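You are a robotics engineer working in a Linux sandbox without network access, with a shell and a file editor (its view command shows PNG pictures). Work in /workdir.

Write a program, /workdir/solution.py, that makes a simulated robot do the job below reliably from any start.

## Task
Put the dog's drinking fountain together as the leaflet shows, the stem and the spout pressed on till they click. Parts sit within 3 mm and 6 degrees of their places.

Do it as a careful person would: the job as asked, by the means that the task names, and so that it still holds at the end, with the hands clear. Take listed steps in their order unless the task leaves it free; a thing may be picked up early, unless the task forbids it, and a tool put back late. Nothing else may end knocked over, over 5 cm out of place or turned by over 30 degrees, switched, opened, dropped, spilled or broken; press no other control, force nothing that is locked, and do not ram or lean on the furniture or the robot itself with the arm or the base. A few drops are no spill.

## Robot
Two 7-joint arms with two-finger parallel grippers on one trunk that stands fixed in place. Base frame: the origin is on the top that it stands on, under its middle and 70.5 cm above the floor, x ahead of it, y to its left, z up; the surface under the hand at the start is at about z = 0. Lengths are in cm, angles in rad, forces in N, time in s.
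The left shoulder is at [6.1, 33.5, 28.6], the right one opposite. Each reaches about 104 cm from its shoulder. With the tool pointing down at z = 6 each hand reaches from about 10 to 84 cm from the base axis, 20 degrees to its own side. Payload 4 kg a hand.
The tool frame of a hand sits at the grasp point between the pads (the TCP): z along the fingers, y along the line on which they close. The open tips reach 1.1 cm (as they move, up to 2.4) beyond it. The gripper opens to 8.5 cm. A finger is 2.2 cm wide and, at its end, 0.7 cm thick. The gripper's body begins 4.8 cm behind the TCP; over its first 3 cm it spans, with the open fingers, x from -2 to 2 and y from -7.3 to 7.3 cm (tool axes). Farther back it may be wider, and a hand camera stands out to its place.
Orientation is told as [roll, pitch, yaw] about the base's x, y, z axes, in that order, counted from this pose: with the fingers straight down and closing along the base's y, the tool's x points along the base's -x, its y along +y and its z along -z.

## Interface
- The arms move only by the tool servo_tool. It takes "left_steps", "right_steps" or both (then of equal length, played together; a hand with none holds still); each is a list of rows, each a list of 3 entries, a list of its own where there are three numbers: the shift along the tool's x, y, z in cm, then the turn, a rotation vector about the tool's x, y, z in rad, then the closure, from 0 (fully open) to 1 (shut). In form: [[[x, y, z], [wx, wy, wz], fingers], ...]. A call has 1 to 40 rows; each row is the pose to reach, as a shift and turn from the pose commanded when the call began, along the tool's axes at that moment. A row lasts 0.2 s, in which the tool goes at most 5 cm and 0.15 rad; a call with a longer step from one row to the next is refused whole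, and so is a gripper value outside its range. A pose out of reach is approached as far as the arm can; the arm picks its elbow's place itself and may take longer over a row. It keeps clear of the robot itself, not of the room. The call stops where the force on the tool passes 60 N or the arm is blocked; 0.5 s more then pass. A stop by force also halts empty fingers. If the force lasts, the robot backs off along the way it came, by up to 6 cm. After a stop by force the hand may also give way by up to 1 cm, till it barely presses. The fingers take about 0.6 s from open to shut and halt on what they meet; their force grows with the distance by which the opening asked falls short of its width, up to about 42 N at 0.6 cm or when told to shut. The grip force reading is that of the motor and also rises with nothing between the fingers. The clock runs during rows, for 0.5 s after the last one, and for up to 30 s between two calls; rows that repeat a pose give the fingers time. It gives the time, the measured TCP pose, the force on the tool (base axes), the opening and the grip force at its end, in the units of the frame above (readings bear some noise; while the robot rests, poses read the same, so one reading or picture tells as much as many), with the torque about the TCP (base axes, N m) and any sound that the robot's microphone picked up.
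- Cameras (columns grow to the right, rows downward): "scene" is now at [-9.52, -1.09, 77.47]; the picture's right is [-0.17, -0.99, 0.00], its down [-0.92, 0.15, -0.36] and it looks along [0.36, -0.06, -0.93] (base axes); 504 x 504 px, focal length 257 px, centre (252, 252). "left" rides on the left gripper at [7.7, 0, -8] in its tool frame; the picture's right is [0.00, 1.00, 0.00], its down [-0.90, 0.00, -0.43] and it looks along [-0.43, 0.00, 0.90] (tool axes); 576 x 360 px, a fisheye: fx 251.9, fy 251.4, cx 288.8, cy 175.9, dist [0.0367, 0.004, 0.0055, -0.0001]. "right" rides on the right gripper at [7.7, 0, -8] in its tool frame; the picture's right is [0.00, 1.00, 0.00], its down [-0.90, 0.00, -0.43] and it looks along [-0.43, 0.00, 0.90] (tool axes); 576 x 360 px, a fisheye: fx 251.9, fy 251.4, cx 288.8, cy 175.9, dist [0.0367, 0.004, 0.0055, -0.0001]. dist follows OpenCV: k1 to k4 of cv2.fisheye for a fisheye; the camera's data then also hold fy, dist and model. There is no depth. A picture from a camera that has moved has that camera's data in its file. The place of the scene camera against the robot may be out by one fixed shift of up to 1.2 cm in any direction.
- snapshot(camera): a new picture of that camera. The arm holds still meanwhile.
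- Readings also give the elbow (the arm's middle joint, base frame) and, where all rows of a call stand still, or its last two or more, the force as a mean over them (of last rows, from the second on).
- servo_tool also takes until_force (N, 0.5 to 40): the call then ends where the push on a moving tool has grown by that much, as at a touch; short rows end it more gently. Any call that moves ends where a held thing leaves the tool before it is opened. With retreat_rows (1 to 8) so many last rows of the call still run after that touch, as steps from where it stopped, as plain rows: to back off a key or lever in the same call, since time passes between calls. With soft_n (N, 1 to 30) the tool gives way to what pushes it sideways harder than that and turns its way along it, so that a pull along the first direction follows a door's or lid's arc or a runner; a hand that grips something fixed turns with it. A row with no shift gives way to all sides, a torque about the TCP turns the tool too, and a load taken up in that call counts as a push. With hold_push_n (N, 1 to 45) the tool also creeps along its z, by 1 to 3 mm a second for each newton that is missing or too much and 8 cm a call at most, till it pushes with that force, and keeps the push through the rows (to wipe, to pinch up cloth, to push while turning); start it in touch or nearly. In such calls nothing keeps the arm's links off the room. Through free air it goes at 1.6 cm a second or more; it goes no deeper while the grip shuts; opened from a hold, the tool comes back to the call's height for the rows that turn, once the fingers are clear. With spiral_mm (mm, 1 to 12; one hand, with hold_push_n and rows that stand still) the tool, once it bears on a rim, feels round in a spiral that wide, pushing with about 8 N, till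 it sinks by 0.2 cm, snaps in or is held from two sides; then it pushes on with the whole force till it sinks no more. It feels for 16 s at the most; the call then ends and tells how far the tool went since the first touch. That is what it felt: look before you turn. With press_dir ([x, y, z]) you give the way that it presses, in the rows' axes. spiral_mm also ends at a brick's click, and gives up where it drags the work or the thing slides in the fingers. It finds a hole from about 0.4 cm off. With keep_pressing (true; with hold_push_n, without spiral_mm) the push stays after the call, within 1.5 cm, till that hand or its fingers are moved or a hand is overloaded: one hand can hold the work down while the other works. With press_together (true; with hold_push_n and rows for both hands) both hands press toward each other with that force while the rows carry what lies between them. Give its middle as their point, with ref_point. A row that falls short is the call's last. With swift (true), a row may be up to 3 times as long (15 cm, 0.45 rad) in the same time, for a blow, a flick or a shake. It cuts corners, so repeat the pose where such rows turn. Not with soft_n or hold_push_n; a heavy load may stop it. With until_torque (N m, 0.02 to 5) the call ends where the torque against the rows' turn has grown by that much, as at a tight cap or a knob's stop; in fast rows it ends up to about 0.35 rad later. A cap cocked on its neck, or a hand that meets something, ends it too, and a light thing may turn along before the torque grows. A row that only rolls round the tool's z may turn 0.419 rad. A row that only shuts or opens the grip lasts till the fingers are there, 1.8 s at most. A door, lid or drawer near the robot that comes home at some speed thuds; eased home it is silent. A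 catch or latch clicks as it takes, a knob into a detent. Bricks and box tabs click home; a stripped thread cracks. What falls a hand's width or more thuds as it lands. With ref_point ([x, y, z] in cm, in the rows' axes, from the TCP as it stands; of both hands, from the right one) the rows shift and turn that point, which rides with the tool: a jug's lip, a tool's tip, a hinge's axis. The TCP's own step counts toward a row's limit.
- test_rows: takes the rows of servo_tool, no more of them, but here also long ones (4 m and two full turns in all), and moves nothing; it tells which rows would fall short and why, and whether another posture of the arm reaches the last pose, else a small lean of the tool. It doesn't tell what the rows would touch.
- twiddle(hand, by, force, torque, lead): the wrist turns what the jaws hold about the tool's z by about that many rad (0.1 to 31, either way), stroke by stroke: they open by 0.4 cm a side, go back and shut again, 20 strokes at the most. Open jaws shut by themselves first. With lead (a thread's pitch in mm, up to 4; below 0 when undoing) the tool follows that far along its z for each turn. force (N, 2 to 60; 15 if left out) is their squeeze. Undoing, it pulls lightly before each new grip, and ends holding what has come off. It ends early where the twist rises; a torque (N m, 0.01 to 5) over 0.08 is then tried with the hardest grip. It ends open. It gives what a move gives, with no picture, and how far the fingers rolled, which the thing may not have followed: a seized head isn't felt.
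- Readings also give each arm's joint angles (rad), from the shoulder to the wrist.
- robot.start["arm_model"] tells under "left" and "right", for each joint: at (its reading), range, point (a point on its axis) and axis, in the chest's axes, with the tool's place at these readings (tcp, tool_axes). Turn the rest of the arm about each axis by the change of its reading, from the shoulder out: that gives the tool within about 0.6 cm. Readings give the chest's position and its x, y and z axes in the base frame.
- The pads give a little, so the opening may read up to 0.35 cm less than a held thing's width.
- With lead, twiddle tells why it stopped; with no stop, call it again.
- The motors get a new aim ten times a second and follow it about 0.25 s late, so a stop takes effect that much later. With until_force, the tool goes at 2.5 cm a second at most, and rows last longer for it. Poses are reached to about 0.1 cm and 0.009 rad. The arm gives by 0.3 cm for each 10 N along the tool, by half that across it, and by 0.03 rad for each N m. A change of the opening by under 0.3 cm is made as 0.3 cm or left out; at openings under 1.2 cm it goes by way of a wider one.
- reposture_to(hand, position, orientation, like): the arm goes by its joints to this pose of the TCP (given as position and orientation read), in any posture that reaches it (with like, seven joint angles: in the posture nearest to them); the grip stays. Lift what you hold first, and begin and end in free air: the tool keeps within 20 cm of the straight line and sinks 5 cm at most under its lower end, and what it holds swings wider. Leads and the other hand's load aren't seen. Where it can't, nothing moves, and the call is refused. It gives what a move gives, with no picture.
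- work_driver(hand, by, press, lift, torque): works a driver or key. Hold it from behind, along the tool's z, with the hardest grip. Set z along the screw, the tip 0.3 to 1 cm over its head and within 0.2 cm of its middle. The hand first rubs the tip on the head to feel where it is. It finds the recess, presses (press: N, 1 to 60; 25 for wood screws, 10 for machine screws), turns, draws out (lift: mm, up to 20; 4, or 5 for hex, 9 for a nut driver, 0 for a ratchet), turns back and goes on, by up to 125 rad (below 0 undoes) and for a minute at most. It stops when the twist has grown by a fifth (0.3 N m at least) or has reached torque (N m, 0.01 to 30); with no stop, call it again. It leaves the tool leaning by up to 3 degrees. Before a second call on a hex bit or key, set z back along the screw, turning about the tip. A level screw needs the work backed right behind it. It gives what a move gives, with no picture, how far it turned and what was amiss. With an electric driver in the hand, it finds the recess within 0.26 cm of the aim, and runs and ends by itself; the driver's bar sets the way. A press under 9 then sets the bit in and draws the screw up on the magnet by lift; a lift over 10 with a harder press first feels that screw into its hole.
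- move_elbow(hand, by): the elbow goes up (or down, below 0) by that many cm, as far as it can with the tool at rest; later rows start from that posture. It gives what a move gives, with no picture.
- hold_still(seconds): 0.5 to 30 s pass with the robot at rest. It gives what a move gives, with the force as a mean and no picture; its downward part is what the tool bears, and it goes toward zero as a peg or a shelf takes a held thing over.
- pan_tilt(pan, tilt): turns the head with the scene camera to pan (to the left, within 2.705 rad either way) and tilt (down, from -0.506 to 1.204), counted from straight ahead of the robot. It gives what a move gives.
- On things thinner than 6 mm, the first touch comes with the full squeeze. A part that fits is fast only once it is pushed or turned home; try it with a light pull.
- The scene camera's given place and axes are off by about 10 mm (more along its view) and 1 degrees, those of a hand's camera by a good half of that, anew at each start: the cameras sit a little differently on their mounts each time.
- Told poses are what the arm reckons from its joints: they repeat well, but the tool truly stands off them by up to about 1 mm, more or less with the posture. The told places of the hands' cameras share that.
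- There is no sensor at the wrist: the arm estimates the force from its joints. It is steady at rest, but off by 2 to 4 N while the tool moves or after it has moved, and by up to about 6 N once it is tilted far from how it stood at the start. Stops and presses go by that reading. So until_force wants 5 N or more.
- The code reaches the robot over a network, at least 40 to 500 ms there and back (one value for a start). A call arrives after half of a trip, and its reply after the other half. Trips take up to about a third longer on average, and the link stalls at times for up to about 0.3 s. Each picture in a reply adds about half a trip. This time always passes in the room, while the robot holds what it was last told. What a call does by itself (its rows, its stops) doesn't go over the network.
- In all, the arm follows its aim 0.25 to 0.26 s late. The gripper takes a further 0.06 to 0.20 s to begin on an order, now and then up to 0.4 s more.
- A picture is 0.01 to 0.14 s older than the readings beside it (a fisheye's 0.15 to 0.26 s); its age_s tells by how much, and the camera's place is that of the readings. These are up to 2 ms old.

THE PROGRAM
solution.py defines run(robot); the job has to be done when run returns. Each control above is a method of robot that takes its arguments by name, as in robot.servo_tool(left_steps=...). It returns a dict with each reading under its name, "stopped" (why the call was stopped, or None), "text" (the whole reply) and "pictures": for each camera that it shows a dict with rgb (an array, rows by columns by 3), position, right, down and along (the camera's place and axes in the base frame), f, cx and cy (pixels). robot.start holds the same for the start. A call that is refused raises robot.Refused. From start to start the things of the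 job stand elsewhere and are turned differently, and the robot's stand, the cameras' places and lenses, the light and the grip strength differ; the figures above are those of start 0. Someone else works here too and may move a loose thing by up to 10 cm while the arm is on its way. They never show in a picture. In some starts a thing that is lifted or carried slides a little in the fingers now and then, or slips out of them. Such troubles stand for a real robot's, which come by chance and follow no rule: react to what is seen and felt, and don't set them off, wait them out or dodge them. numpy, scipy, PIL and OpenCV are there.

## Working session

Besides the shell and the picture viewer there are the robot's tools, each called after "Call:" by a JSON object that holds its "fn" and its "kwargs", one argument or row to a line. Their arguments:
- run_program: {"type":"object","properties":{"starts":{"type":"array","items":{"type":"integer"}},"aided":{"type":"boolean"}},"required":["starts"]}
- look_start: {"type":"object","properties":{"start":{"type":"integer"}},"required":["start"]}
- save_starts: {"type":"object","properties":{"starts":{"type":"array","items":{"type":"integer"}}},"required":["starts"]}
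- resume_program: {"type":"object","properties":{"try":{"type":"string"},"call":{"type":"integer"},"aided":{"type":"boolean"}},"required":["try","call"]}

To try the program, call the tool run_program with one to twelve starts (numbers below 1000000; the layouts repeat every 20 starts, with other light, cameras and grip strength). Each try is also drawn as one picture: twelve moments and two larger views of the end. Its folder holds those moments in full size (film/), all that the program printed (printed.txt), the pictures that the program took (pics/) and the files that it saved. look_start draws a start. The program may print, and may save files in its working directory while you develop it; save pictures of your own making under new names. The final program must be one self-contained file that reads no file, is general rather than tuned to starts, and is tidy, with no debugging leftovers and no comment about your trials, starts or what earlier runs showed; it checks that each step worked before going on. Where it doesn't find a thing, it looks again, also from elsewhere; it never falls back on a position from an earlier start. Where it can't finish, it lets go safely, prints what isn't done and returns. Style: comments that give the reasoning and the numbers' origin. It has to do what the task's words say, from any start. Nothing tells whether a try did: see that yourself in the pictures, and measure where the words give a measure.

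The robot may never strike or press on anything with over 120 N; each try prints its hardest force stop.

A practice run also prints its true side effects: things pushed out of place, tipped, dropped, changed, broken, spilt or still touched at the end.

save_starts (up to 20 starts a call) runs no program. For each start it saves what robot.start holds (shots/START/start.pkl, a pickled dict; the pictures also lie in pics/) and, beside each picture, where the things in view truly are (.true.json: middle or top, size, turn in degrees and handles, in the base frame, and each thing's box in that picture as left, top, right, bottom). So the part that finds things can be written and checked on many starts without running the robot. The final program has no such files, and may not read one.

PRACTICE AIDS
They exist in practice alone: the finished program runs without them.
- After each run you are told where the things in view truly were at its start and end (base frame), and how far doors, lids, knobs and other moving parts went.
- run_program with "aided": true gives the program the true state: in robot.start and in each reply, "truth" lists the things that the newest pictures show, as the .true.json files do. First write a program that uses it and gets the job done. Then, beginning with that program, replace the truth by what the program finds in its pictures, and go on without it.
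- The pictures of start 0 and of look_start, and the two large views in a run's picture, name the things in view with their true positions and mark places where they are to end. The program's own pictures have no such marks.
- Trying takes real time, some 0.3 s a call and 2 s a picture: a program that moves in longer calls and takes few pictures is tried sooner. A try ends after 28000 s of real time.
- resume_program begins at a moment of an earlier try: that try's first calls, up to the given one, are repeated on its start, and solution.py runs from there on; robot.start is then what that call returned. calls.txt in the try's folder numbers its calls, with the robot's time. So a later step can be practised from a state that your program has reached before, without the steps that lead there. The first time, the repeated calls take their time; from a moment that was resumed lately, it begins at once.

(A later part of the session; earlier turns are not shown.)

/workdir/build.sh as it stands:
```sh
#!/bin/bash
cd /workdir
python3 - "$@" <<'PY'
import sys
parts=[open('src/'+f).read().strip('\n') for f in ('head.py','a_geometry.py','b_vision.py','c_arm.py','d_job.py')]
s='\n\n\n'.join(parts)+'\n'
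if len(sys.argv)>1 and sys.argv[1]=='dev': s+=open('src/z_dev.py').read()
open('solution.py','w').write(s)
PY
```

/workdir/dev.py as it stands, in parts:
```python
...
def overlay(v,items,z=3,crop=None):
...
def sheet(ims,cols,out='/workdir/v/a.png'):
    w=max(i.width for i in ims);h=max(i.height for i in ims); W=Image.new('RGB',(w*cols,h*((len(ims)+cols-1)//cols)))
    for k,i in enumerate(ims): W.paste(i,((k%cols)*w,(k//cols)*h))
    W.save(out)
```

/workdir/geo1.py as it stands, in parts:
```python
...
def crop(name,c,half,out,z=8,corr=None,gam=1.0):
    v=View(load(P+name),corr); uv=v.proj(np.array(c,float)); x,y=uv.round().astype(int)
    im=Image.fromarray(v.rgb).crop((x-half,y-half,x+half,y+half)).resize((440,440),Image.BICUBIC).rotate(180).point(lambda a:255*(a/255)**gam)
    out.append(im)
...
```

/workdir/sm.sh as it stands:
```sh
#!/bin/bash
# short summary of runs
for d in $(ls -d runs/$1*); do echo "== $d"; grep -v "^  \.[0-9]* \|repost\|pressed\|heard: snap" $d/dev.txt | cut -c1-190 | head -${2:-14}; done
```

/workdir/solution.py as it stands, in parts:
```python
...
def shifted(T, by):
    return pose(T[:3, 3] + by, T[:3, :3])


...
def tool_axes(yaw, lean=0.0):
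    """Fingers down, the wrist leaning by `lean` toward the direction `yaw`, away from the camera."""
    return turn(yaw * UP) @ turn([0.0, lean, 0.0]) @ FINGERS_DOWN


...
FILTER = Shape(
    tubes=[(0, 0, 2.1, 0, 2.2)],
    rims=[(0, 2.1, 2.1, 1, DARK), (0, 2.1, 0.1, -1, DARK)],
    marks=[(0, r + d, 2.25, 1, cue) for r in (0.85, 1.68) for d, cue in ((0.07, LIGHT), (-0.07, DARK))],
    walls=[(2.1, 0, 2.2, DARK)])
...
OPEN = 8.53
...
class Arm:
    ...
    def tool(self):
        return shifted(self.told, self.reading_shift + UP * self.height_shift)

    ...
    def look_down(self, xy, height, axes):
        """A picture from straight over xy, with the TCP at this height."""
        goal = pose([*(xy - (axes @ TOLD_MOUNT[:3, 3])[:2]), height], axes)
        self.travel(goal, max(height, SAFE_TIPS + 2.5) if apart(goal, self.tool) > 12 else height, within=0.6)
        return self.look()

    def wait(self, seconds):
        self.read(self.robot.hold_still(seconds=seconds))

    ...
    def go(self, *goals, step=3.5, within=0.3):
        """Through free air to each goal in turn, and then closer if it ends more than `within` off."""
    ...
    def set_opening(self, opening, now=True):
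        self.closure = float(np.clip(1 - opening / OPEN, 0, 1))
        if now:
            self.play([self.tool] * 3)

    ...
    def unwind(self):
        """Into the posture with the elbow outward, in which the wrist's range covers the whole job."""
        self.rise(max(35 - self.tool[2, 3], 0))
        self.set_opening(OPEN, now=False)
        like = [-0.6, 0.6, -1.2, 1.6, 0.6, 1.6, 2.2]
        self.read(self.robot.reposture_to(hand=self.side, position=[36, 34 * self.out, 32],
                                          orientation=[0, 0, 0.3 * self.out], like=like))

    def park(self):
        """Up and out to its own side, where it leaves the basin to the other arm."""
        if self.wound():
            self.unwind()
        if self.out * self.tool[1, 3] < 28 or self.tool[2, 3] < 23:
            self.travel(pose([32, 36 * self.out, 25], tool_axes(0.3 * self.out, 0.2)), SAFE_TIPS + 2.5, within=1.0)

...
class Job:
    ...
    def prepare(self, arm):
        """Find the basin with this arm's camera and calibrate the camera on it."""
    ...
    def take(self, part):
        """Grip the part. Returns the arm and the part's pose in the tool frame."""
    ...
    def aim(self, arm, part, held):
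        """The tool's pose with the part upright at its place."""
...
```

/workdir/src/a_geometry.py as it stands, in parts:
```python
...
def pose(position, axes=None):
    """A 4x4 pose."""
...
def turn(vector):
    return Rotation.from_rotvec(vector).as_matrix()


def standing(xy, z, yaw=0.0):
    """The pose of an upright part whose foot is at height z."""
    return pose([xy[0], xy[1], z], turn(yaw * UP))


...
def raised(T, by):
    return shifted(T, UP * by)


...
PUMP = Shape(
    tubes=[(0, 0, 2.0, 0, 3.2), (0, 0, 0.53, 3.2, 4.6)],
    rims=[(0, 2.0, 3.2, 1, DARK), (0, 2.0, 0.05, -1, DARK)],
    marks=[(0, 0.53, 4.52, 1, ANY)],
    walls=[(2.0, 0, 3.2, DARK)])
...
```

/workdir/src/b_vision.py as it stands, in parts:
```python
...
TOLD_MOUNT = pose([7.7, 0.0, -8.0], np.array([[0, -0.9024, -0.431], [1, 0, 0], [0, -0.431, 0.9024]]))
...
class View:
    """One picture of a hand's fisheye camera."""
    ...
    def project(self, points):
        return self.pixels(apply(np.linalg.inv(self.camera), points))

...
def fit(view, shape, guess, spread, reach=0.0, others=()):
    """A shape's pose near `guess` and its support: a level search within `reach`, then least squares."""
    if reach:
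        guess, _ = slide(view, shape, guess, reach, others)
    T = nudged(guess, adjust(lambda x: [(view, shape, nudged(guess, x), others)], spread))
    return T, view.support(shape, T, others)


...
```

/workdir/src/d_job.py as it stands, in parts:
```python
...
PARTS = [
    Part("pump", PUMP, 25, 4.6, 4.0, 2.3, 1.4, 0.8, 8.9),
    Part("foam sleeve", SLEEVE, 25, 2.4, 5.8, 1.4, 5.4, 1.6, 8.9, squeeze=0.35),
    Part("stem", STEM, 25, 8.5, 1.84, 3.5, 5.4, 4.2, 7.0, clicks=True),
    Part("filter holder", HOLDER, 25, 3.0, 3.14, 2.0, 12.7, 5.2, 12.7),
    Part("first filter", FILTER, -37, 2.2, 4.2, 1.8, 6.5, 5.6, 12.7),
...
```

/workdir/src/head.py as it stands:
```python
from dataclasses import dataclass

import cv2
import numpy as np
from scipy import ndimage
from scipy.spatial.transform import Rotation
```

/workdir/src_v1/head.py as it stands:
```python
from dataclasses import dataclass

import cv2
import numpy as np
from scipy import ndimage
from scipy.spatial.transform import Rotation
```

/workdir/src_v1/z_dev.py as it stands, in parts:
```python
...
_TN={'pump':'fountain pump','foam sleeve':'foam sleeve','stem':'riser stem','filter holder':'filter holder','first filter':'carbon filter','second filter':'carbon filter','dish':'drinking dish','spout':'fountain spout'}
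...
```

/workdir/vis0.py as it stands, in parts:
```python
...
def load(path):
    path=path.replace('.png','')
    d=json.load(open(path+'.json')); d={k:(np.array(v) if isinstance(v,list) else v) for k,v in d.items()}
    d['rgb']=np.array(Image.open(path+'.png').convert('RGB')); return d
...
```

Call:
{"fn": "run_program", "kwargs": {
  "starts": [9,10,11,12,13,14,15,16],
  "aided": true
}}

```text
start 9: the program ran to its end; ended at 359 s after 223 calls; force stops 0; side effects: none; picture: runs/019_start9/film.png
truly, at the start (base frame, cm): fountain basin middle [24.9, -6.2, 3.5], turned -86.0 degrees; fountain pump middle [19.7, 27.3, 2.7], turned -93.0 degrees; foam sleeve middle [20.2, 36.8, 1.6], turned -93.0 degrees; filter holder middle [29.8, 32.8, 1.9], turned -93.0 degrees; drinking dish middle [24.6, -42.1, 1.7], turned -90.0 degrees; carbon filter middle [20.1, -27.7, 1.5], turned -90.0 degrees; carbon filter middle [29.1, -27.6, 1.5], turned -90.0 degrees; riser stem middle [19.2, 19.4, 4.7], turned -93.0 degrees; fountain spout middle [29.2, 18.3, 2.0], turned -93.0 degrees; fountain leaflet middle [48.9, 23.6, 13.3], turned -91.0 degrees; filter tray middle [24.6, -37.1, 0.6], turned -90.0 degrees; pump tray middle [24.8, 29.0, 1.2], turned -93.0 degrees
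truly, at the end (base frame, cm): fountain basin middle [24.9, -6.2, 3.5], turned -86.0 degrees; filter holder middle [25.0, -6.2, 6.7], turned -86.0 degrees; drinking dish middle [25.1, -6.3, 9.5], turned -47.0 degrees; carbon filter middle [25.3, -10.5, 6.7], turned -131.0 degrees; riser stem middle [25.0, -6.2, 8.5], turned -93.0 degrees; fountain spout middle [25.0, -6.2, 12.9], turned -93.0 degrees; filter tray middle [24.6, -37.1, 0.6], turned -90.0 degrees; fountain leaflet middle [48.9, 23.6, 13.3], turned -91.0 degrees; pump tray middle [24.8, 29.0, 1.2], turned -93.0 degrees; coffee pad middle [35.0, -57.5, 1.8], turned 0.0 degrees; coffee dripper middle [45.7, -62.8, 15.9], turned 170.0 degrees; coffee pad middle [35.0, -57.5, 0.6], turned 0.0 degrees; coffee carafe middle [45.4, -62.7, 5.8], turned 170.0 degrees; coffee mill middle [24.0, -67.0, 8.3], turned -90.0 degrees; coffee mill crank middle [24.0, -73.7, 19.8], turned to 0.0 degrees (shut 0.0, open 360.0); coffee mill drawer middle [21.8, -67.0, 3.2], slid to 0.0 (shut 0.0, open 7.5)
truly, parts that move: coffee mill drawer slides from 0 (shut) to 75 (open) mm: 0 at the start, 0 to 0 on the way, 0 at the end; coffee mill crank turns from 0 (shut) to 360 (open) degrees: 0 at the start, 0 to 0 on the way, 0 at the end
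lowest elbow 48.62 cpu 19 t 359.2

start 10: the program ran to its end; ended at 390 s after 225 calls; force stops 0; side effects: none; picture: runs/019_start10/film.png
truly, at the start (base frame, cm): fountain basin middle [28.8, -13.8, 3.5], turned -70.0 degrees; fountain pump middle [26.6, 16.6, 2.7], turned -90.0 degrees; foam sleeve middle [26.5, 26.1, 1.6], turned -90.0 degrees; filter holder middle [36.3, 22.7, 1.9], turned -90.0 degrees; drinking dish middle [29.4, -52.1, 1.7], turned -89.0 degrees; carbon filter middle [24.7, -37.7, 1.5], turned -89.0 degrees; carbon filter middle [33.7, -37.5, 1.5], turned -89.0 degrees; riser stem middle [26.6, 8.6, 4.7], turned -90.0 degrees; fountain spout middle [36.6, 8.2, 2.0], turned -90.0 degrees; coffee dripper middle [50.7, -72.8, 15.9], turned 170.0 degrees; fountain leaflet middle [54.0, 13.0, 13.3], turned -90.0 degrees; filter tray middle [29.3, -47.1, 0.6], turned -89.0 degrees; coffee pad middle [40.0, -67.5, 1.8], turned 0.0 degrees; coffee carafe middle [50.4, -72.7, 5.8], turned 170.0 degrees; coffee pad middle [40.0, -67.5, 0.6], turned 0.0 degrees; coffee mill crank middle [29.0, -83.7, 19.8], turned to 0.0 degrees (shut 0.0, open 360.0)
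truly, at the end (base frame, cm): fountain basin middle [28.8, -13.8, 3.5], turned -70.0 degrees; filter holder middle [28.8, -13.8, 6.7], turned -70.0 degrees; drinking dish middle [28.9, -13.9, 9.5], turned -32.0 degrees; fountain spout middle [28.8, -13.8, 12.9], turned -90.0 degrees; filter tray middle [29.3, -47.1, 0.6], turned -89.0 degrees; pump tray middle [31.5, 18.7, 1.2], turned -90.0 degrees; fountain leaflet middle [54.0, 13.0, 13.3], turned -90.0 degrees; coffee pad middle [40.0, -67.5, 1.8], turned 0.0 degrees; coffee pad middle [40.0, -67.5, 0.6], turned 0.0 degrees; coffee dripper middle [50.7, -72.8, 15.9], turned 170.0 degrees
truly, parts that move: coffee mill crank turns from 0 (shut) to 360 (open) degrees: 0 at the start, 0 to 0 on the way, 0 at the end; coffee mill drawer slides from 0 (shut) to 75 (open) mm: 0 at the start, 0 to 0 on the way, 0 at the end
the fingers aren't round the foam sleeve; looking again
lowest elbow 51.2 cpu 23 t 389.7

start 11: the program ran to its end; ended at 363 s after 228 calls; force stops 0; side effects: none; picture: runs/019_start11/film.png
truly, at the start (base frame, cm): fountain basin middle [24.1, -8.1, 3.5], turned -72.0 degrees; fountain pump middle [20.8, 21.4, 2.7], turned -87.0 degrees; foam sleeve middle [20.4, 30.9, 1.6], turned -87.0 degrees; filter holder middle [30.3, 27.9, 1.9], turned -87.0 degrees; drinking dish middle [26.7, -45.2, 1.7], turned -90.0 degrees; carbon filter middle [22.2, -30.7, 1.5], turned -90.0 degrees; carbon filter middle [31.2, -30.7, 1.5], turned -90.0 degrees; riser stem middle [21.2, 13.4, 4.7], turned -87.0 degrees; fountain spout middle [31.2, 13.4, 2.0], turned -87.0 degrees; fountain leaflet middle [49.0, 18.0, 13.3], turned -90.0 degrees; coffee dripper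 middle [45.7, -67.8, 15.9], turned 170.0 degrees; coffee carafe middle [45.4, -67.7, 5.8], turned 170.0 degrees; coffee pad middle [35.0, -62.5, 1.8], turned 0.0 degrees; coffee pad middle [35.0, -62.5, 0.6], turned 0.0 degrees; filter tray middle [26.7, -40.2, 0.6], turned -90.0 degrees
truly, at the end (base frame, cm): fountain basin middle [24.1, -8.1, 3.5], turned -72.0 degrees; filter holder middle [24.1, -8.2, 6.7], turned -72.0 degrees; drinking dish middle [24.1, -8.2, 9.5], turned -35.0 degrees; carbon filter middle [25.4, -12.2, 6.7], turned -118.0 degrees; riser stem middle [24.2, -8.1, 8.5], turned -61.0 degrees; fountain spout middle [24.2, -8.1, 12.9], turned -82.0 degrees; filter tray middle [26.7, -40.2, 0.6], turned -90.0 degrees; pump tray middle [25.7, 23.7, 1.2], turned -87.0 degrees; fountain leaflet middle [49.0, 18.0, 13.3], turned -90.0 degrees; coffee pad middle [35.0, -62.5, 1.8], turned 0.0 degrees; coffee pad middle [35.0, -62.5, 0.6], turned 0.0 degrees; coffee dripper middle [45.7, -67.8, 15.9], turned 170.0 degrees; coffee carafe middle [45.4, -67.7, 5.8], turned 170.0 degrees; coffee mill middle [24.0, -72.0, 8.3], turned -90.0 degrees; coffee mill drawer middle [21.8, -72.0, 3.2], slid to 0.0 (shut 0.0, open 7.5); coffee mill crank middle [24.0, -78.7, 19.8], turned to 0.0 degrees (shut 0.0, open 360.0)
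truly, parts that move: coffee mill drawer slides from 0 (shut) to 75 (open) mm: 0 at the start, 0 to 0 on the way, 0 at the end; coffee mill crank turns from 0 (shut) to 360 (open) degrees: 0 at the start, 0 to 0 on the way, 0 at the end
the dish stops 0.4 cm above its place; lining it up again
lowest elbow 50.09 cpu 21 t 362.9

start 12: the program ran to its end; ended at 269 s after 186 calls; force stops 0; side effects: none; picture: runs/019_start12/film.png
truly, at the start (base frame, cm): fountain basin middle [29.5, -9.6, 3.5], turned -77.0 degrees; fountain pump middle [23.4, 22.7, 2.7], turned -99.0 degrees; foam sleeve middle [24.9, 32.1, 1.6], turned -99.0 degrees; filter holder middle [34.0, 27.1, 1.9], turned -99.0 degrees; drinking dish middle [31.5, -46.7, 1.7], turned -90.0 degrees; carbon filter middle [27.1, -32.2, 1.5], turned -90.0 degrees; carbon filter middle [36.1, -32.2, 1.5], turned -90.0 degrees; riser stem middle [22.2, 14.8, 4.7], turned -99.0 degrees; fountain spout middle [32.0, 12.8, 2.0], turned -99.0 degrees; fountain leaflet middle [53.4, 19.3, 13.3], turned -89.0 degrees; pump tray middle [28.7, 23.9, 1.2], turned -99.0 degrees; filter tray middle [31.6, -41.7, 0.6], turned -90.0 degrees
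truly, at the end (base frame, cm): fountain basin middle [29.5, -9.6, 3.5], turned -77.0 degrees; fountain pump middle [29.6, -9.7, 3.1], turned -42.0 degrees; foam sleeve middle [29.5, -9.7, 2.8], turned -97.0 degrees; filter holder middle [29.5, -9.6, 6.7], turned -77.0 degrees; drinking dish middle [31.5, -46.7, 1.7], turned -90.0 degrees; carbon filter middle [24.2, -36.3, 1.5], turned -92.0 degrees; carbon filter middle [36.1, -32.2, 1.5], turned -90.0 degrees; riser stem middle [29.6, -9.7, 8.5], turned -99.0 degrees; fountain spout middle [32.0, 12.8, 2.0], turned -99.0 degrees; coffee dripper middle [50.7, -67.8, 15.9], turned 170.0 degrees; coffee pad middle [40.0, -62.5, 1.8], turned 0.0 degrees; coffee pad middle [40.0, -62.5, 0.6], turned 0.0 degrees; coffee mill crank middle [29.0, -78.7, 19.8], turned to 0.0 degrees (shut 0.0, open 360.0); filter tray middle [31.6, -41.7, 0.6], turned -90.0 degrees; coffee mill middle [29.0, -72.0, 8.3], turned -90.0 degrees; pump tray middle [28.7, 23.9, 1.2], turned -99.0 degrees
truly, parts that move: coffee mill crank turns from 0 (shut) to 360 (open) degrees: 0 at the start, 0 to 0 on the way, 0 at the end; coffee mill drawer slides from 0 (shut) to 75 (open) mm: 0 at the start, 0 to 0 on the way, 0 at the end
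the pump isn't where it was seen; looking again
the fingers aren't round the pump; looking again
the pump isn't where it was seen; looking again
something is in the way of the fingers at the pump
the first filter isn't found
the first filter isn't found
the first filter isn't where it was seen; looking again
the first filter isn't found
Traceback (most recent call last):
<run_path>.Trouble: the first filter isn't in its place
lowest elbow 52.5 cpu 24 t 268.9

start 13: the program ran to its end; ended at 201 s after 108 calls; force stops 0; side effects: ft filter1 is still touched; picture: runs/019_start13/film.png
truly, at the start (base frame, cm): fountain basin middle [28.7, -6.1, 3.5], turned -98.0 degrees; fountain pump middle [22.7, 23.2, 2.7], turned -102.0 degrees; foam sleeve middle [24.6, 32.5, 1.6], turned -102.0 degrees; filter holder middle [33.5, 27.1, 1.9], turned -102.0 degrees; drinking dish middle [28.7, -45.5, 1.7], turned -79.0 degrees; carbon filter middle [21.6, -32.1, 1.5], turned -79.0 degrees; carbon filter middle [30.5, -30.4, 1.5], turned -79.0 degrees; riser stem middle [21.1, 15.4, 4.7], turned -102.0 degrees; fountain spout middle [30.8, 12.9, 2.0], turned -102.0 degrees; fountain leaflet middle [53.2, 18.7, 13.3], turned -90.0 degrees; filter tray middle [27.8, -40.6, 0.6], turned -79.0 degrees; coffee dripper middle [50.7, -67.8, 15.9], turned 170.0 degrees; coffee pad middle [40.0, -62.5, 1.8], turned 0.0 degrees; coffee pad middle [40.0, -62.5, 0.6], turned 0.0 degrees; coffee carafe middle [50.4, -67.7, 5.8], turned 170.0 degrees; pump tray middle [28.0, 24.2, 1.2], turned -102.0 degrees
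truly, at the end (base frame, cm): fountain basin middle [28.3, -6.2, 3.5], turned -98.0 degrees; fountain pump middle [20.6, 26.6, 2.4], turned -150.0 degrees; foam sleeve middle [24.6, 32.5, 1.6], turned -102.0 degrees; filter holder middle [33.5, 27.1, 1.9], turned -102.0 degrees; drinking dish middle [28.7, -45.5, 1.7], turned -79.0 degrees; carbon filter middle [21.6, -32.1, 1.5], turned -79.0 degrees; carbon filter middle [28.4, -6.2, 3.5], turned -66.0 degrees; riser stem middle [21.1, 15.4, 4.7], turned -102.0 degrees; fountain spout middle [30.8, 12.9, 2.0], turned -102.0 degrees; pump tray middle [28.0, 24.2, 1.2], turned -102.0 degrees; fountain leaflet middle [53.2, 18.7, 13.3], turned -90.0 degrees; filter tray middle [27.8, -40.6, 0.6], turned -79.0 degrees
truly, parts that move: coffee mill drawer slides from 0 (shut) to 75 (open) mm: 0 at the start, 0 to 0 on the way, 0 at the end
the pump has left the fingers
the fingers aren't round the pump; looking again
the pump isn't where it was seen; looking again
the pump stops 0.5 cm above its place; lining it up again
the pump stops 0.5 cm above its place; lining it up again
the pump stops 0.5 cm above its place; lining it up again
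the pump doesn't go in
Traceback (most recent call last):
<run_path>.Trouble: the pump doesn't go in
lowest elbow 53.81 cpu 18 t 200.1

start 14: the program ran to its end; ended at 302 s after 220 calls; force stops 0; side effects: none; picture: runs/019_start14/film.png
truly, at the start (base frame, cm): fountain basin middle [23.3, -11.4, 3.5], turned -89.0 degrees; fountain pump middle [19.9, 23.6, 2.7], turned -93.0 degrees; foam sleeve middle [20.4, 33.0, 1.6], turned -93.0 degrees; filter holder middle [30.0, 29.0, 1.9], turned -93.0 degrees; drinking dish middle [24.9, -46.7, 1.7], turned -94.0 degrees; carbon filter middle [21.3, -31.9, 1.5], turned -94.0 degrees; carbon filter middle [30.3, -32.5, 1.5], turned -94.0 degrees; riser stem middle [19.4, 15.6, 4.7], turned -93.0 degrees; fountain spout middle [29.4, 14.5, 2.0], turned -93.0 degrees; fountain leaflet middle [49.0, 18.0, 13.3], turned -90.0 degrees; filter tray middle [25.2, -41.7, 0.6], turned -94.0 degrees; coffee dripper middle [45.7, -67.8, 15.9], turned 170.0 degrees; coffee pad middle [35.0, -62.5, 1.8], turned 0.0 degrees; coffee pad middle [35.0, -62.5, 0.6], turned 0.0 degrees; coffee carafe middle [45.4, -67.7, 5.8], turned 170.0 degrees; coffee mill crank middle [24.0, -78.7, 19.8], turned to 0.0 degrees (shut 0.0, open 360.0)
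truly, at the end (base frame, cm): fountain basin middle [23.3, -11.4, 3.5], turned -89.0 degrees; filter holder middle [23.4, -11.4, 6.7], turned -89.0 degrees; drinking dish middle [23.5, -11.4, 9.5], turned -22.0 degrees; carbon filter middle [23.4, -15.6, 6.7], turned -140.0 degrees; fountain spout middle [23.4, -11.4, 12.9], turned -93.0 degrees; filter tray middle [25.2, -41.7, 0.6], turned -94.0 degrees; pump tray middle [25.0, 25.3, 1.2], turned -93.0 degrees; fountain leaflet middle [49.0, 18.0, 13.3], turned -90.0 degrees; coffee pad middle [35.0, -62.5, 1.8], turned 0.0 degrees; coffee pad middle [35.0, -62.5, 0.6], turned 0.0 degrees; coffee dripper middle [45.7, -67.8, 15.9], turned 170.0 degrees; coffee carafe middle [45.4, -67.7, 5.8], turned 170.0 degrees; coffee mill middle [24.0, -72.0, 8.3], turned -90.0 degrees; coffee mill drawer middle [21.8, -72.0, 3.2], slid to 0.0 (shut 0.0, open 7.5); coffee mill crank middle [24.0, -78.7, 19.8], turned to 0.0 degrees (shut 0.0, open 360.0)
truly, parts that move: coffee mill crank turns from 0 (shut) to 360 (open) degrees: 0 at the start, 0 to 0 on the way, 0 at the end; coffee mill drawer slides from 0 (shut) to 75 (open) mm: 0 at the start, 0 to 0 on the way, 0 at the end
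lowest elbow 48.19 cpu 23 t 301.7

start 15: the program ran to its end; ended at 316 s after 223 calls; force stops 0; side effects: none; picture: runs/019_start15/film.png
truly, at the start (base frame, cm): fountain basin middle [28.2, -9.5, 3.5], turned -86.0 degrees; fountain pump middle [23.0, 22.1, 2.7], turned -94.0 degrees; foam sleeve middle [23.7, 31.6, 1.6], turned -94.0 degrees; filter holder middle [33.2, 27.4, 1.9], turned -94.0 degrees; drinking dish middle [30.5, -47.3, 1.7], turned -86.0 degrees; carbon filter middle [24.9, -33.2, 1.5], turned -86.0 degrees; carbon filter middle [33.9, -32.5, 1.5], turned -86.0 degrees; riser stem middle [22.5, 14.2, 4.7], turned -94.0 degrees; fountain spout middle [32.4, 13.0, 2.0], turned -94.0 degrees; fountain leaflet middle [52.9, 20.0, 13.3], turned -88.0 degrees; filter tray middle [30.1, -42.3, 0.6], turned -86.0 degrees
truly, at the end (base frame, cm): fountain basin middle [28.2, -9.5, 3.5], turned -86.0 degrees; filter holder middle [28.2, -9.4, 6.7], turned -86.0 degrees; drinking dish middle [28.2, -9.5, 9.5], turned -28.0 degrees; carbon filter middle [28.5, -13.6, 6.7], turned -128.0 degrees; fountain spout middle [28.2, -9.5, 12.9], turned -94.0 degrees; filter tray middle [30.1, -42.3, 0.6], turned -86.0 degrees; pump tray middle [28.2, 23.8, 1.2], turned -94.0 degrees; fountain leaflet middle [52.9, 20.0, 13.3], turned -88.0 degrees; coffee pad middle [40.0, -62.5, 1.8], turned 0.0 degrees; coffee pad middle [40.0, -62.5, 0.6], turned 0.0 degrees; coffee dripper middle [50.7, -67.8, 15.9], turned 170.0 degrees; coffee mill middle [29.0, -72.0, 8.3], turned -90.0 degrees; coffee carafe middle [50.4, -67.7, 5.8], turned 170.0 degrees; coffee mill drawer middle [26.8, -72.0, 3.2], slid to 0.0 (shut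 0.0, open 7.5); coffee mill crank middle [29.0, -78.7, 19.8], turned to 0.0 degrees (shut 0.0, open 360.0)
truly, parts that move: coffee mill drawer slides from 0 (shut) to 75 (open) mm: 0 at the start, 0 to 0 on the way, 0 at the end; coffee mill crank turns from 0 (shut) to 360 (open) degrees: 0 at the start, 0 to 0 on the way, 0 at the end
lowest elbow 49.7 cpu 20 t 316.1

start 16: the program ran to its end; ended at 393 s after 226 calls; force stops 0; side effects: none; picture: runs/019_start16/film.png
truly, at the start (base frame, cm): fountain basin middle [28.0, -8.9, 3.5], turned -84.0 degrees; fountain pump middle [24.9, 20.8, 2.7], turned -86.0 degrees; foam sleeve middle [24.2, 30.3, 1.6], turned -86.0 degrees; filter holder middle [34.2, 27.5, 1.9], turned -86.0 degrees; drinking dish middle [29.6, -46.7, 1.7], turned -90.0 degrees; carbon filter middle [25.2, -32.1, 1.5], turned -90.0 degrees; carbon filter middle [34.2, -32.2, 1.5], turned -90.0 degrees; riser stem middle [25.4, 12.8, 4.7], turned -86.0 degrees; fountain spout middle [35.5, 13.0, 2.0], turned -86.0 degrees; fountain leaflet middle [54.0, 18.0, 13.3], turned -90.0 degrees; filter tray middle [29.6, -41.7, 0.6], turned -90.0 degrees; coffee dripper middle [50.7, -67.8, 15.9], turned 170.0 degrees; coffee pad middle [40.0, -62.5, 1.8], turned 0.0 degrees; coffee pad middle [40.0, -62.5, 0.6], turned 0.0 degrees; coffee carafe middle [50.4, -67.7, 5.8], turned 170.0 degrees; pump tray middle [29.7, 23.2, 1.2], turned -86.0 degrees
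truly, at the end (base frame, cm): fountain basin middle [28.0, -8.9, 3.5], turned -84.0 degrees; filter holder middle [27.9, -8.9, 6.7], turned -84.0 degrees; drinking dish middle [28.0, -8.9, 9.5], turned -33.0 degrees; carbon filter middle [28.4, -13.2, 6.7], turned -133.0 degrees; fountain spout middle [28.0, -8.9, 12.9], turned -86.0 degrees; filter tray middle [29.6, -41.7, 0.6], turned -90.0 degrees; pump tray middle [29.7, 23.2, 1.2], turned -86.0 degrees; fountain leaflet middle [54.0, 18.0, 13.3], turned -90.0 degrees; coffee pad middle [40.0, -62.5, 1.8], turned 0.0 degrees; coffee pad middle [40.0, -62.5, 0.6], turned 0.0 degrees; coffee dripper middle [50.7, -67.8, 15.9], turned 170.0 degrees; coffee mill middle [29.0, -72.0, 8.3], turned -90.0 degrees; coffee mill drawer middle [26.8, -72.0, 3.2], slid to 0.0 (shut 0.0, open 7.5); coffee carafe middle [50.4, -67.7, 5.8], turned 170.0 degrees; coffee mill crank middle [29.0, -78.7, 19.8], turned to 0.0 degrees (shut 0.0, open 360.0)
truly, parts that move: coffee mill drawer slides from 0 (shut) to 75 (open) mm: 0 at the start, 0 to 0 on the way, 0 at the end; coffee mill crank turns from 0 (shut) to 360 (open) degrees: 0 at the start, 0 to 0 on the way, 0 at the end
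lowest elbow 51.32 cpu 20 t 393.3
```

```bash
cd /workdir && ./sm.sh 015 6; python3 held.py 015; grep -c repost runs/015*/dev.txt | tr '\n' ' '
```

```text
ls: cannot access 'runs/015*': No such file or directory
grep: runs/015*/dev.txt: No such file or directory
```

```bash
cd /workdir && ls runs | tail -9 | tr '\n' ' '; python3 held.py 019; sed -n 5,40p runs/019_start13/dev.txt | cut -c1-140
```

```text
014_start8 019_start10 019_start11 019_start12 019_start13 019_start14 019_start15 019_start16 019_start9 019_start10
019_start11
    #61 LEFT w=(5.49, 8.52)
    #177 g dish d=[-0.05 -0.09  0.5 ] tilt 0 w3.12
    #179 g dish d=[-0.09 -0.05  0.48] tilt 0 w3.12
    #186 g dish d=[-0.02 -0.07  0.54] tilt 0 w3.12
    #188 g dish d=[-0.08 -0.07  0.53] tilt 0 w3.12
    #211  spout d=[0.1  0.03 0.28] tilt 0 w4.36
    #213  spout d=[0.06 0.03 0.25] tilt 0 w4.36
019_start12
019_start13
    #32 LEFT w=(2.56, 8.48)
    #35 n pump d=[ 9.99 32.55 13.78] tilt 90 w0.00
    #36 n pump d=[ 9.99 32.55 13.78] tilt 90 w0.00
    #38 n pump d=[ 9.36 32.6  16.59] tilt 90 w0.00
    #108 filter d=[ 0.12  0.01 -0.03] tilt 2 w4.16
019_start14
    #61 LEFT w=(5.56, 8.52)
019_start15
019_start16
    #63 LEFT w=(5.43, 8.51)
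019_start9
  .19 calib  left [-0.51 -0.31  0.7 ] [ 0.  5. -4.] [28.73 -6.08 -0.  ] [[28.7, -6.1, 3.5]]
  .21 basin  0.96 [28.74 -6.11  0.  ] err [ 0.04 -0.01] yaw 0.4
  .23 spot pump 0.81 [22.76 23.13  0.4 ] err [ 0.06 -0.07 -0.  ] tilt 0/0
  .23 spot foam sleeve 1.00 [24.65 32.43  0.4 ] err [ 0.05 -0.07  0.  ] tilt 0/0
  .23 spot stem 0.97 [21.2  15.31  0.4 ] err [ 0.1  -0.09 -0.05] tilt 0/0
  .23 spot filter holder 0.84 [33.58 27.05  0.4 ] err [ 0.08 -0.05  0.  ] tilt 0/0 yaw 0.7
  .23 spot spout 1.00 [30.87 12.83  0.4 ] err [ 0.07 -0.07 -0.05] tilt 0/0
  .25 above pump 0.73 [22.77 23.19  0.4 ] err [ 0.07 -0.01 -0.  ] tilt 0/0
  .27 over pump 0.74 [22.71 23.17  0.4 ] err [ 0.01 -0.03 -0.  ] tilt 0/0
  .29 both pump 0.00 [22.78 23.21  0.27] err [ 0.08  0.01 -0.13] tilt 0/0
  .29 pregrip pump 0.76 [-0.61  0.06  3.9 ] err [ 0.03 -0.02 -0.  ] tilt 0/0
  .31 grip pump 0.77 [-0.6  -0.04  3.93] err [ 0.06 -0.04 -0.03] tilt 1/0
   #32 t=80.2 ['stopped in row 6 (left hand): the held thing left the tool; the commanded pose is now the measured one']
the pump has left the fingers
  .45 spot pump 0.85 [ 30.41 -29.67   0.4 ] err [  9.81 -56.27   0.3 ] tilt 0/90
  .47 above pump 0.92 [ 30.52 -30.59   0.4 ] err [  9.92 -57.19   0.3 ] tilt 0/90
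  .49 over pump 0.66 [ 30.49 -30.59   0.4 ] err [  9.89 -57.19   0.3 ] tilt 0/90
  .51 both pump 0.00 [ 30.53 -30.59   0.36] err [  9.93 -57.19   0.26] tilt 0/90
  .51 pregrip pump 0.56 [ 0.57 -0.03  3.77] err [  9.31 -56.98   0.3 ] tilt 0/90
the fingers aren't round the pump; looking again
  .60 above pump 0.92 [ 30.53 -30.63   0.4 ] err [  9.93 -57.23   0.3 ] tilt 0/90
  .62 over pump 0.56 [ 29.89 -30.41   0.4 ] err [  9.29 -57.01   0.3 ] tilt 0/90
the pump isn't where it was seen; looking again
  .73 above pump 0.96 [ 30.5  -30.58   0.4 ] err [  9.9  -57.18   0.3 ] tilt 0/90
  .75 over pump 0.74 [ 30.46 -30.62   0.4 ] err [  9.86 -57.22   0.3 ] tilt 0/90
  .77 both pump 0.00 [ 30.5  -30.6    0.38] err [  9.9  -57.2    0.28] tilt 0/90
  .77 pregrip pump 0.57 [-0.    0.04  3.76] err [  9.88 -57.21   0.3 ] tilt 0/90
  .79 grip pump 0.61 [ 0.03 -0.01  3.8 ] err [  9.87 -57.25   0.28] tilt 1/90
  .82 grip pump 0.61 [ 0.03 -0.    3.81] err [ 13.08 -32.76  10.76] tilt 1/90
  .82 basin  1.00 [28.83 -6.23  0.05] err [ 0.13 -0.13] yaw 0.4
  .84 grip pump 0.34 [ 0.03 -0.04  3.81] err [  8.21 -32.96   2.09] tilt 1/90
  .87 down pump short 0.49 F [-0.5 -1.2 -0.1] at [28.79 -6.28  1.29] lean 0.03
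   #88 t=167.1 ['the right tool went since the first touch: [-0.16, -0.03, 0.0]', 'stopped in row 7 (right hand): it sank and bears again, o
  .88 down pump short 0.46 F [-1.2 -0.7  0.8] at [28.68 -6.28  1.26] lean 0.01
the pump stops 0.5 cm above its place; lining it up again
  .92 grip pump 0.58 [ 0.03 -0.    3.8 ] err [ 13.14 -32.88  10.7 ] tilt 1/90
```

```bash
cd /workdir
sed -n '6,$p' runs/019_start12/dev.txt | grep -i "pump\|first filter" | grep -v "check\|level\|down\| grip" | cut -c1-120; grep -B4 -A3 "aren't round" runs/019_start10/dev.txt | cut -c1-120; python3 - <<'E'
import pickle
L=pickle.load(open('runs/019_start12/log.pkl','rb'))
for nm in ('fountain pump','carbon filter'):
    prev=None
    for i,(n,kw,r) in enumerate(L):
        if n=='snapshot':
            c=[t['centre'] for t in r['truth'] if t['name']==nm]
            if c and c!=prev and (nm!='fountain pump' or i<60): print(i,r.get('time'),c,end='; '); prev=c
    print()
E
```

```text
  .23 spot pump 0.74 [24.78 31.98  0.4 ] err [ 1.38  9.28 -0.  ] tilt 0/0
  .25 above pump 0.61 [24.83 32.13  0.4 ] err [ 1.43  9.43 -0.  ] tilt 0/0
  .27 over pump 0.46 [24.5  32.15  0.4 ] err [ 1.1   9.45 -0.  ] tilt 0/0
the pump isn't where it was seen; looking again
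  .33 above pump 0.73 [24.84 32.16  0.4 ] err [ 1.44  9.46 -0.  ] tilt 0/0
  .35 over pump 0.51 [24.45 32.16  0.4 ] err [ 1.05  9.46 -0.  ] tilt 0/0
  .37 both pump 0.00 [24.84 32.15  0.14] err [ 1.44  9.45 -0.26] tilt 0/0
  .37 pregrip pump 0.44 [-0.95  0.08  3.77] err [ 1.83  9.64 -0.  ] tilt 0/0
the fingers aren't round the pump; looking again
  .42 above pump 0.71 [24.86 32.37  0.4 ] err [ 1.46  9.67 -0.  ] tilt 0/0
  .44 over pump 0.48 [24.45 32.36  0.4 ] err [ 1.05  9.66 -0.  ] tilt 0/0
the pump isn't where it was seen; looking again
  .49 above pump 0.71 [24.8  32.34  0.4 ] err [ 1.4   9.64 -0.  ] tilt 0/0
  .51 over pump 0.54 [24.48 32.35  0.4 ] err [ 1.08  9.65 -0.  ] tilt 0/0
something is in the way of the fingers at the pump
  .55 spot pump 0.88 [23.42 22.69  0.4 ] err [ 0.02 -0.01 -0.  ] tilt 0/0
  .57 above pump 0.73 [23.38 22.75  0.4 ] err [-0.02  0.05 -0.  ] tilt 0/0
  .59 over pump 0.78 [23.39 22.77  0.4 ] err [-0.01  0.07 -0.  ] tilt 0/0
  .61 both pump 0.00 [23.39 22.73  0.25] err [-0.01  0.03 -0.15] tilt 0/0
  .61 pregrip pump 0.74 [-0.32 -0.02  3.86] err [-0.1   0.14 -0.  ] tilt 0/0
the first filter isn't found
the first filter isn't found
  .171 spot first filter 0.75 [ 27.38 -32.05   0.4 ] err [0.28 0.15 0.  ] tilt 0/0
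  .173 above first filter 1.00 [ 27.4  -32.08   0.4 ] err [0.3  0.12 0.  ] tilt 0/0
  .175 over first filter 0.06 [ 26.61 -33.06   0.4 ] err [2.41 3.24 0.  ] tilt 0/0
the first filter isn't where it was seen; looking again
the first filter isn't found
<run_path>.Trouble: the first filter isn't in its place
  .48 above foam sleeve 1.00 [26.48 26.2   0.4 ] err [-0.02  0.1   0.  ] tilt 0/0
  .50 over foam sleeve 0.99 [26.46 26.24  0.4 ] err [-0.04  0.14  0.  ] tilt 0/0
  .52 both foam sleeve 0.00 [26.49 26.2   0.48] err [2.09 8.6  0.08] tilt 0/0
  .52 pregrip foam sleeve 0.03 [0.42 0.35 2.69] err [1.41 9.01 0.  ] tilt 0/0
the fingers aren't round the foam sleeve; looking again
  .55 spot foam sleeve 1.00 [24.37 17.71  0.4 ] err [-0.03  0.11  0.  ] tilt 0/0
  .57 above foam sleeve 0.99 [24.41 17.7   0.4 ] err [0.01 0.1  0.  ] tilt 0/0
  .59 over foam sleeve 0.95 [24.4  17.74  0.4 ] err [0.   0.14 0.  ] tilt 0/0
6 None [[23.4, 22.7, 2.7]]; 
6 None [[27.1, -32.2, 1.5], [36.1, -32.2, 1.5]]; 175 None [[24.2, -36.3, 1.5], [36.1, -32.2, 1.5]]; 
```

```bash
cd /workdir && cat > pic.py <<'E'
"""pic.py RUN call... [scale cols]: pictures by call number"""
import sys,glob,pickle,os
from PIL import Image,ImageDraw
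L=pickle.load(open(glob.glob('runs/'+sys.argv[1]+'*')[0]+'/log.pkl','rb')); sc=float(os.environ.get('S',0.9)); cols=int(os.environ.get('C',2)); ims=[]
for a in sys.argv[2:]:
    i=int(a)
    while L[i][0]!='snapshot': i+=1
    im=Image.fromarray(L[i][2]['pictures'][L[i][1]['camera']]['rgb'])
    if L[i][1]['camera']!='scene': im=im.rotate(180)
    im=im.resize((int(im.width*sc),int(im.height*sc)),Image.LANCZOS); ImageDraw.Draw(im).text((3,3),str(i),fill=(255,255,0)); ims.append(im)
w=max(i.width for i in ims);h=max(i.height for i in ims); W=Image.new('RGB',(w*cols,h*((len(ims)+cols-1)//cols)))
for k,i in enumerate(ims): W.paste(i,((k%cols)*w,(k//cols)*h))
W.save('v/a.png')
E
S=1 python3 pic.py 019_start12 23 25 148 171
```

```text
(no output)
```

View /workdir/v/a.png

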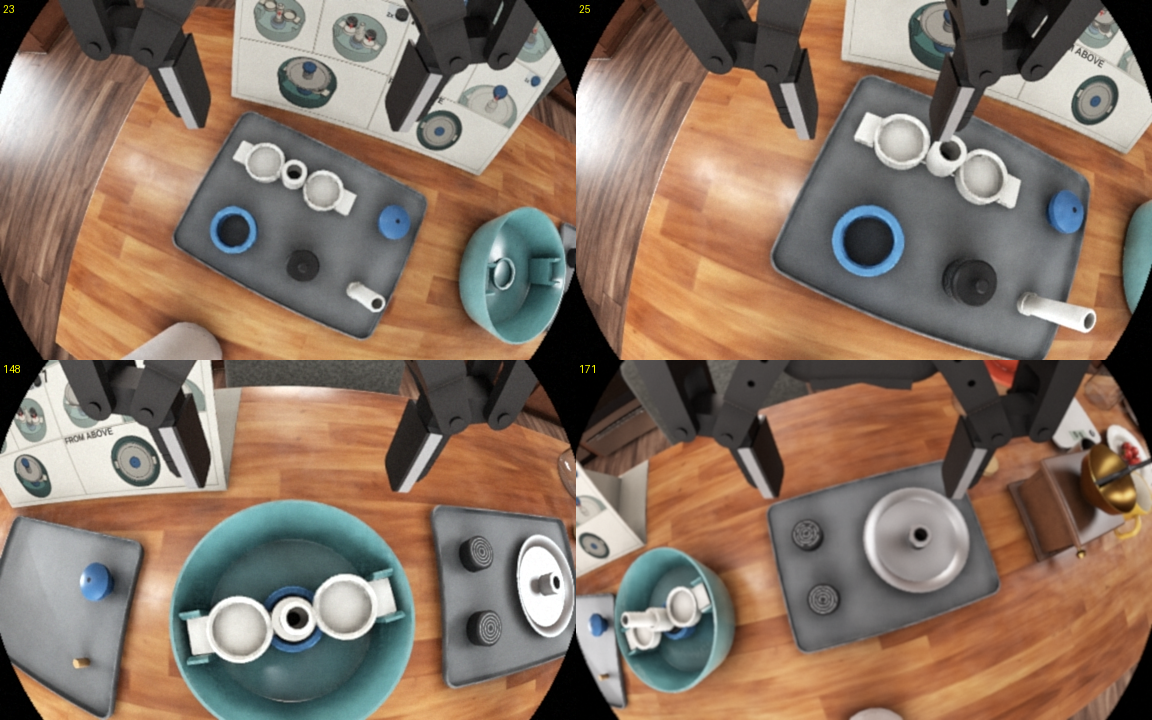

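```bash
cd /workdir && cat > ds.py <<'E'
"""dataset helpers: views with calibrated mounts and true poses"""
import re
from dev import *
TN={'pump':'fountain pump','foam sleeve':'foam sleeve','stem':'riser stem','filter holder':'filter holder','first filter':'carbon filter','second filter':'carbon filter','dish':'drinking dish','spout':'fountain spout'}
def views(run):
    d=glob.glob('/workdir/runs/'+run)[0]; L=pickle.load(open(d+'/log.pkl','rb')); cal={}
    for l in open(d+'/dev.txt'):
        m=re.match(r'\s+\.(\d+) calib +(\w+) \[(.*?)\] \[(.*?)\] \[(.*?)\]',l)
        if m: f=lambda s:np.array(s.split(),float); cal[m[2]]=(TOLD_MOUNT@pose(f(m[3]),turn(f(m[4])/1000)),f(m[5])[2])
    out={}; last=L[0][2]
    for i,(n,kw,r) in enumerate(L):
        if 'left_width' in r: last=r
        if n=='snapshot' and kw['camera'] in cal:
            s=kw['camera']; v=View(r['pictures'][s],cal[s][0],last[s+'_width']); v.tool=raised(v.tool,-cal[s][1]); v.truth=r.get('truth',[]); v.side=s; v.opening=last[s+'_width']; out[i]=v
    return out
def notes(run,kind):
    d=glob.glob('/workdir/runs/'+run)[0]
    return [(int(m[1]),next(p for p in PARTS if m[2].startswith(p.name))) for l in open(d+'/dev.txt') if (m:=re.match(r'\s+\.(\d+) '+kind+r' (\w.*)',l))]
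def true(v,part):
    return [standing(t['centre'][:2],t['centre'][2]-part.height/2,np.radians(t.get('yaw',0))) for t in v.truth if t['name']==TN[part.name] and not t.get('tilt')]
RUNS=['012_start1','012_start2','013_start3','014_start4','014_start6','014_start7','014_start8']+['019_start%d'%s for s in (9,10,11,12,14,15,16)]
E
cat > t10.py <<'E'
from ds import *
ims=[]
for run,calls in (('019_start12',(57,59,61)),('019_start9',None),('019_start13',(41,))):
    V=views(run)
    if calls is None: calls=[c for k in('above','over','pregrip') for c,p in notes(run,k) if p.name=='pump']
    for c in calls:
        while c not in V: c+=1
        v=V[c]; T=true(v,PARTS[0])
        if T:
            T,s=fit(v,PUMP,T[0],[.3,.3,0,0,0,0],0.5); v.rgb=255*(v.rgb/255)**0.55; ims.append(overlay(v,[(PUMP,T,())],z=6,crop=330))
        else:
            u=(v.project(np.array([20.6,26.6,2.4]))).astype(int); ims.append(Image.fromarray((255*(v.rgb/255)**0.55).astype(np.uint8)).crop((u[0]-35,u[1]-35,u[0]+35,u[1]+35)).resize((330,330),Image.LANCZOS))
sheet(ims,4)
E
python3 t10.py
```

```text
(no output)
```

View /workdir/v/a.png

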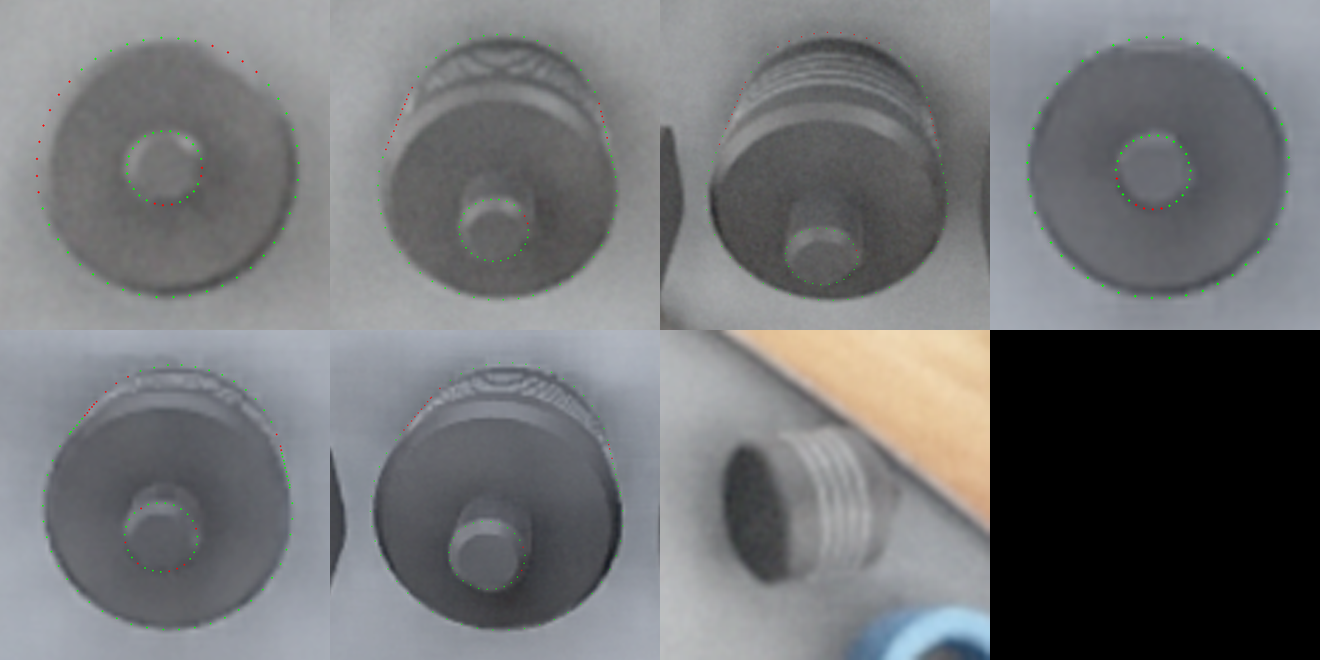

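```bash
cd /workdir && ./build.sh && cat >> solution.py <<'E'

def run(robot):
    job = Job(robot)
    job.left.unwind(); job.right.unwind(); job.prepare(job.right); job.right.park(); job.prepare(job.left)
    rng=np.random.default_rng(int(abs(robot.start['left_position'][0]*1000)))
    for part in PARTS:
        try: arm,held=job.take(part)
        except Trouble as t: print(t); continue
        p0=(arm.tool@held)[:3,3]; u=rng.random()
        top=raised(arm.tool,part.over+2-p0[2]); over=raised(job.aim(arm,part,held) if part.shape is not FILTER else shifted(top,[*(job.basin[:2,3]-p0[:2]),0]),0)
        over=raised(over,top[2,3]-over[2,3])
        if u<0.4: arm.go(raised(arm.tool,(part.over+2-p0[2])*rng.uniform(.4,1)))
        else:
            arm.go(top); arm.go(shifted(top,(over[:3,3]-top[:3,3])*min(1,(u-0.4)/0.45)))
        at=(arm.tool@held)[:3,3]
        arm.set_opening(OPEN); arm.wait(2); job.seen.pop(part)
        ax=tool_axes(0.3*arm.out,0.22)
        arm.look_down(at[:2],24,ax)
        L=[t for t in robot.truth if t['name']==_TN[part.name]]
        if not L: print(part.name,'gone'); continue
        t=min(L,key=lambda t:np.linalg.norm(np.array(t['centre'])[:2]-at[:2])); c=np.array(t['centre'])
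        print(' drop',len(robot.log)-1,part.name,at,'->',c,t.get('tilt'))
        if 12<c[0]<42:
          for d in ((0,0),(-6,5),(-3,-7)):
            try: arm.look_down(c[:2]+d,16.5,ax)
            except Trouble as e: print(e)
E
cat src/z_dev.py >> solution.py; python3 -c "import solution"
```

```text
(no output)
```

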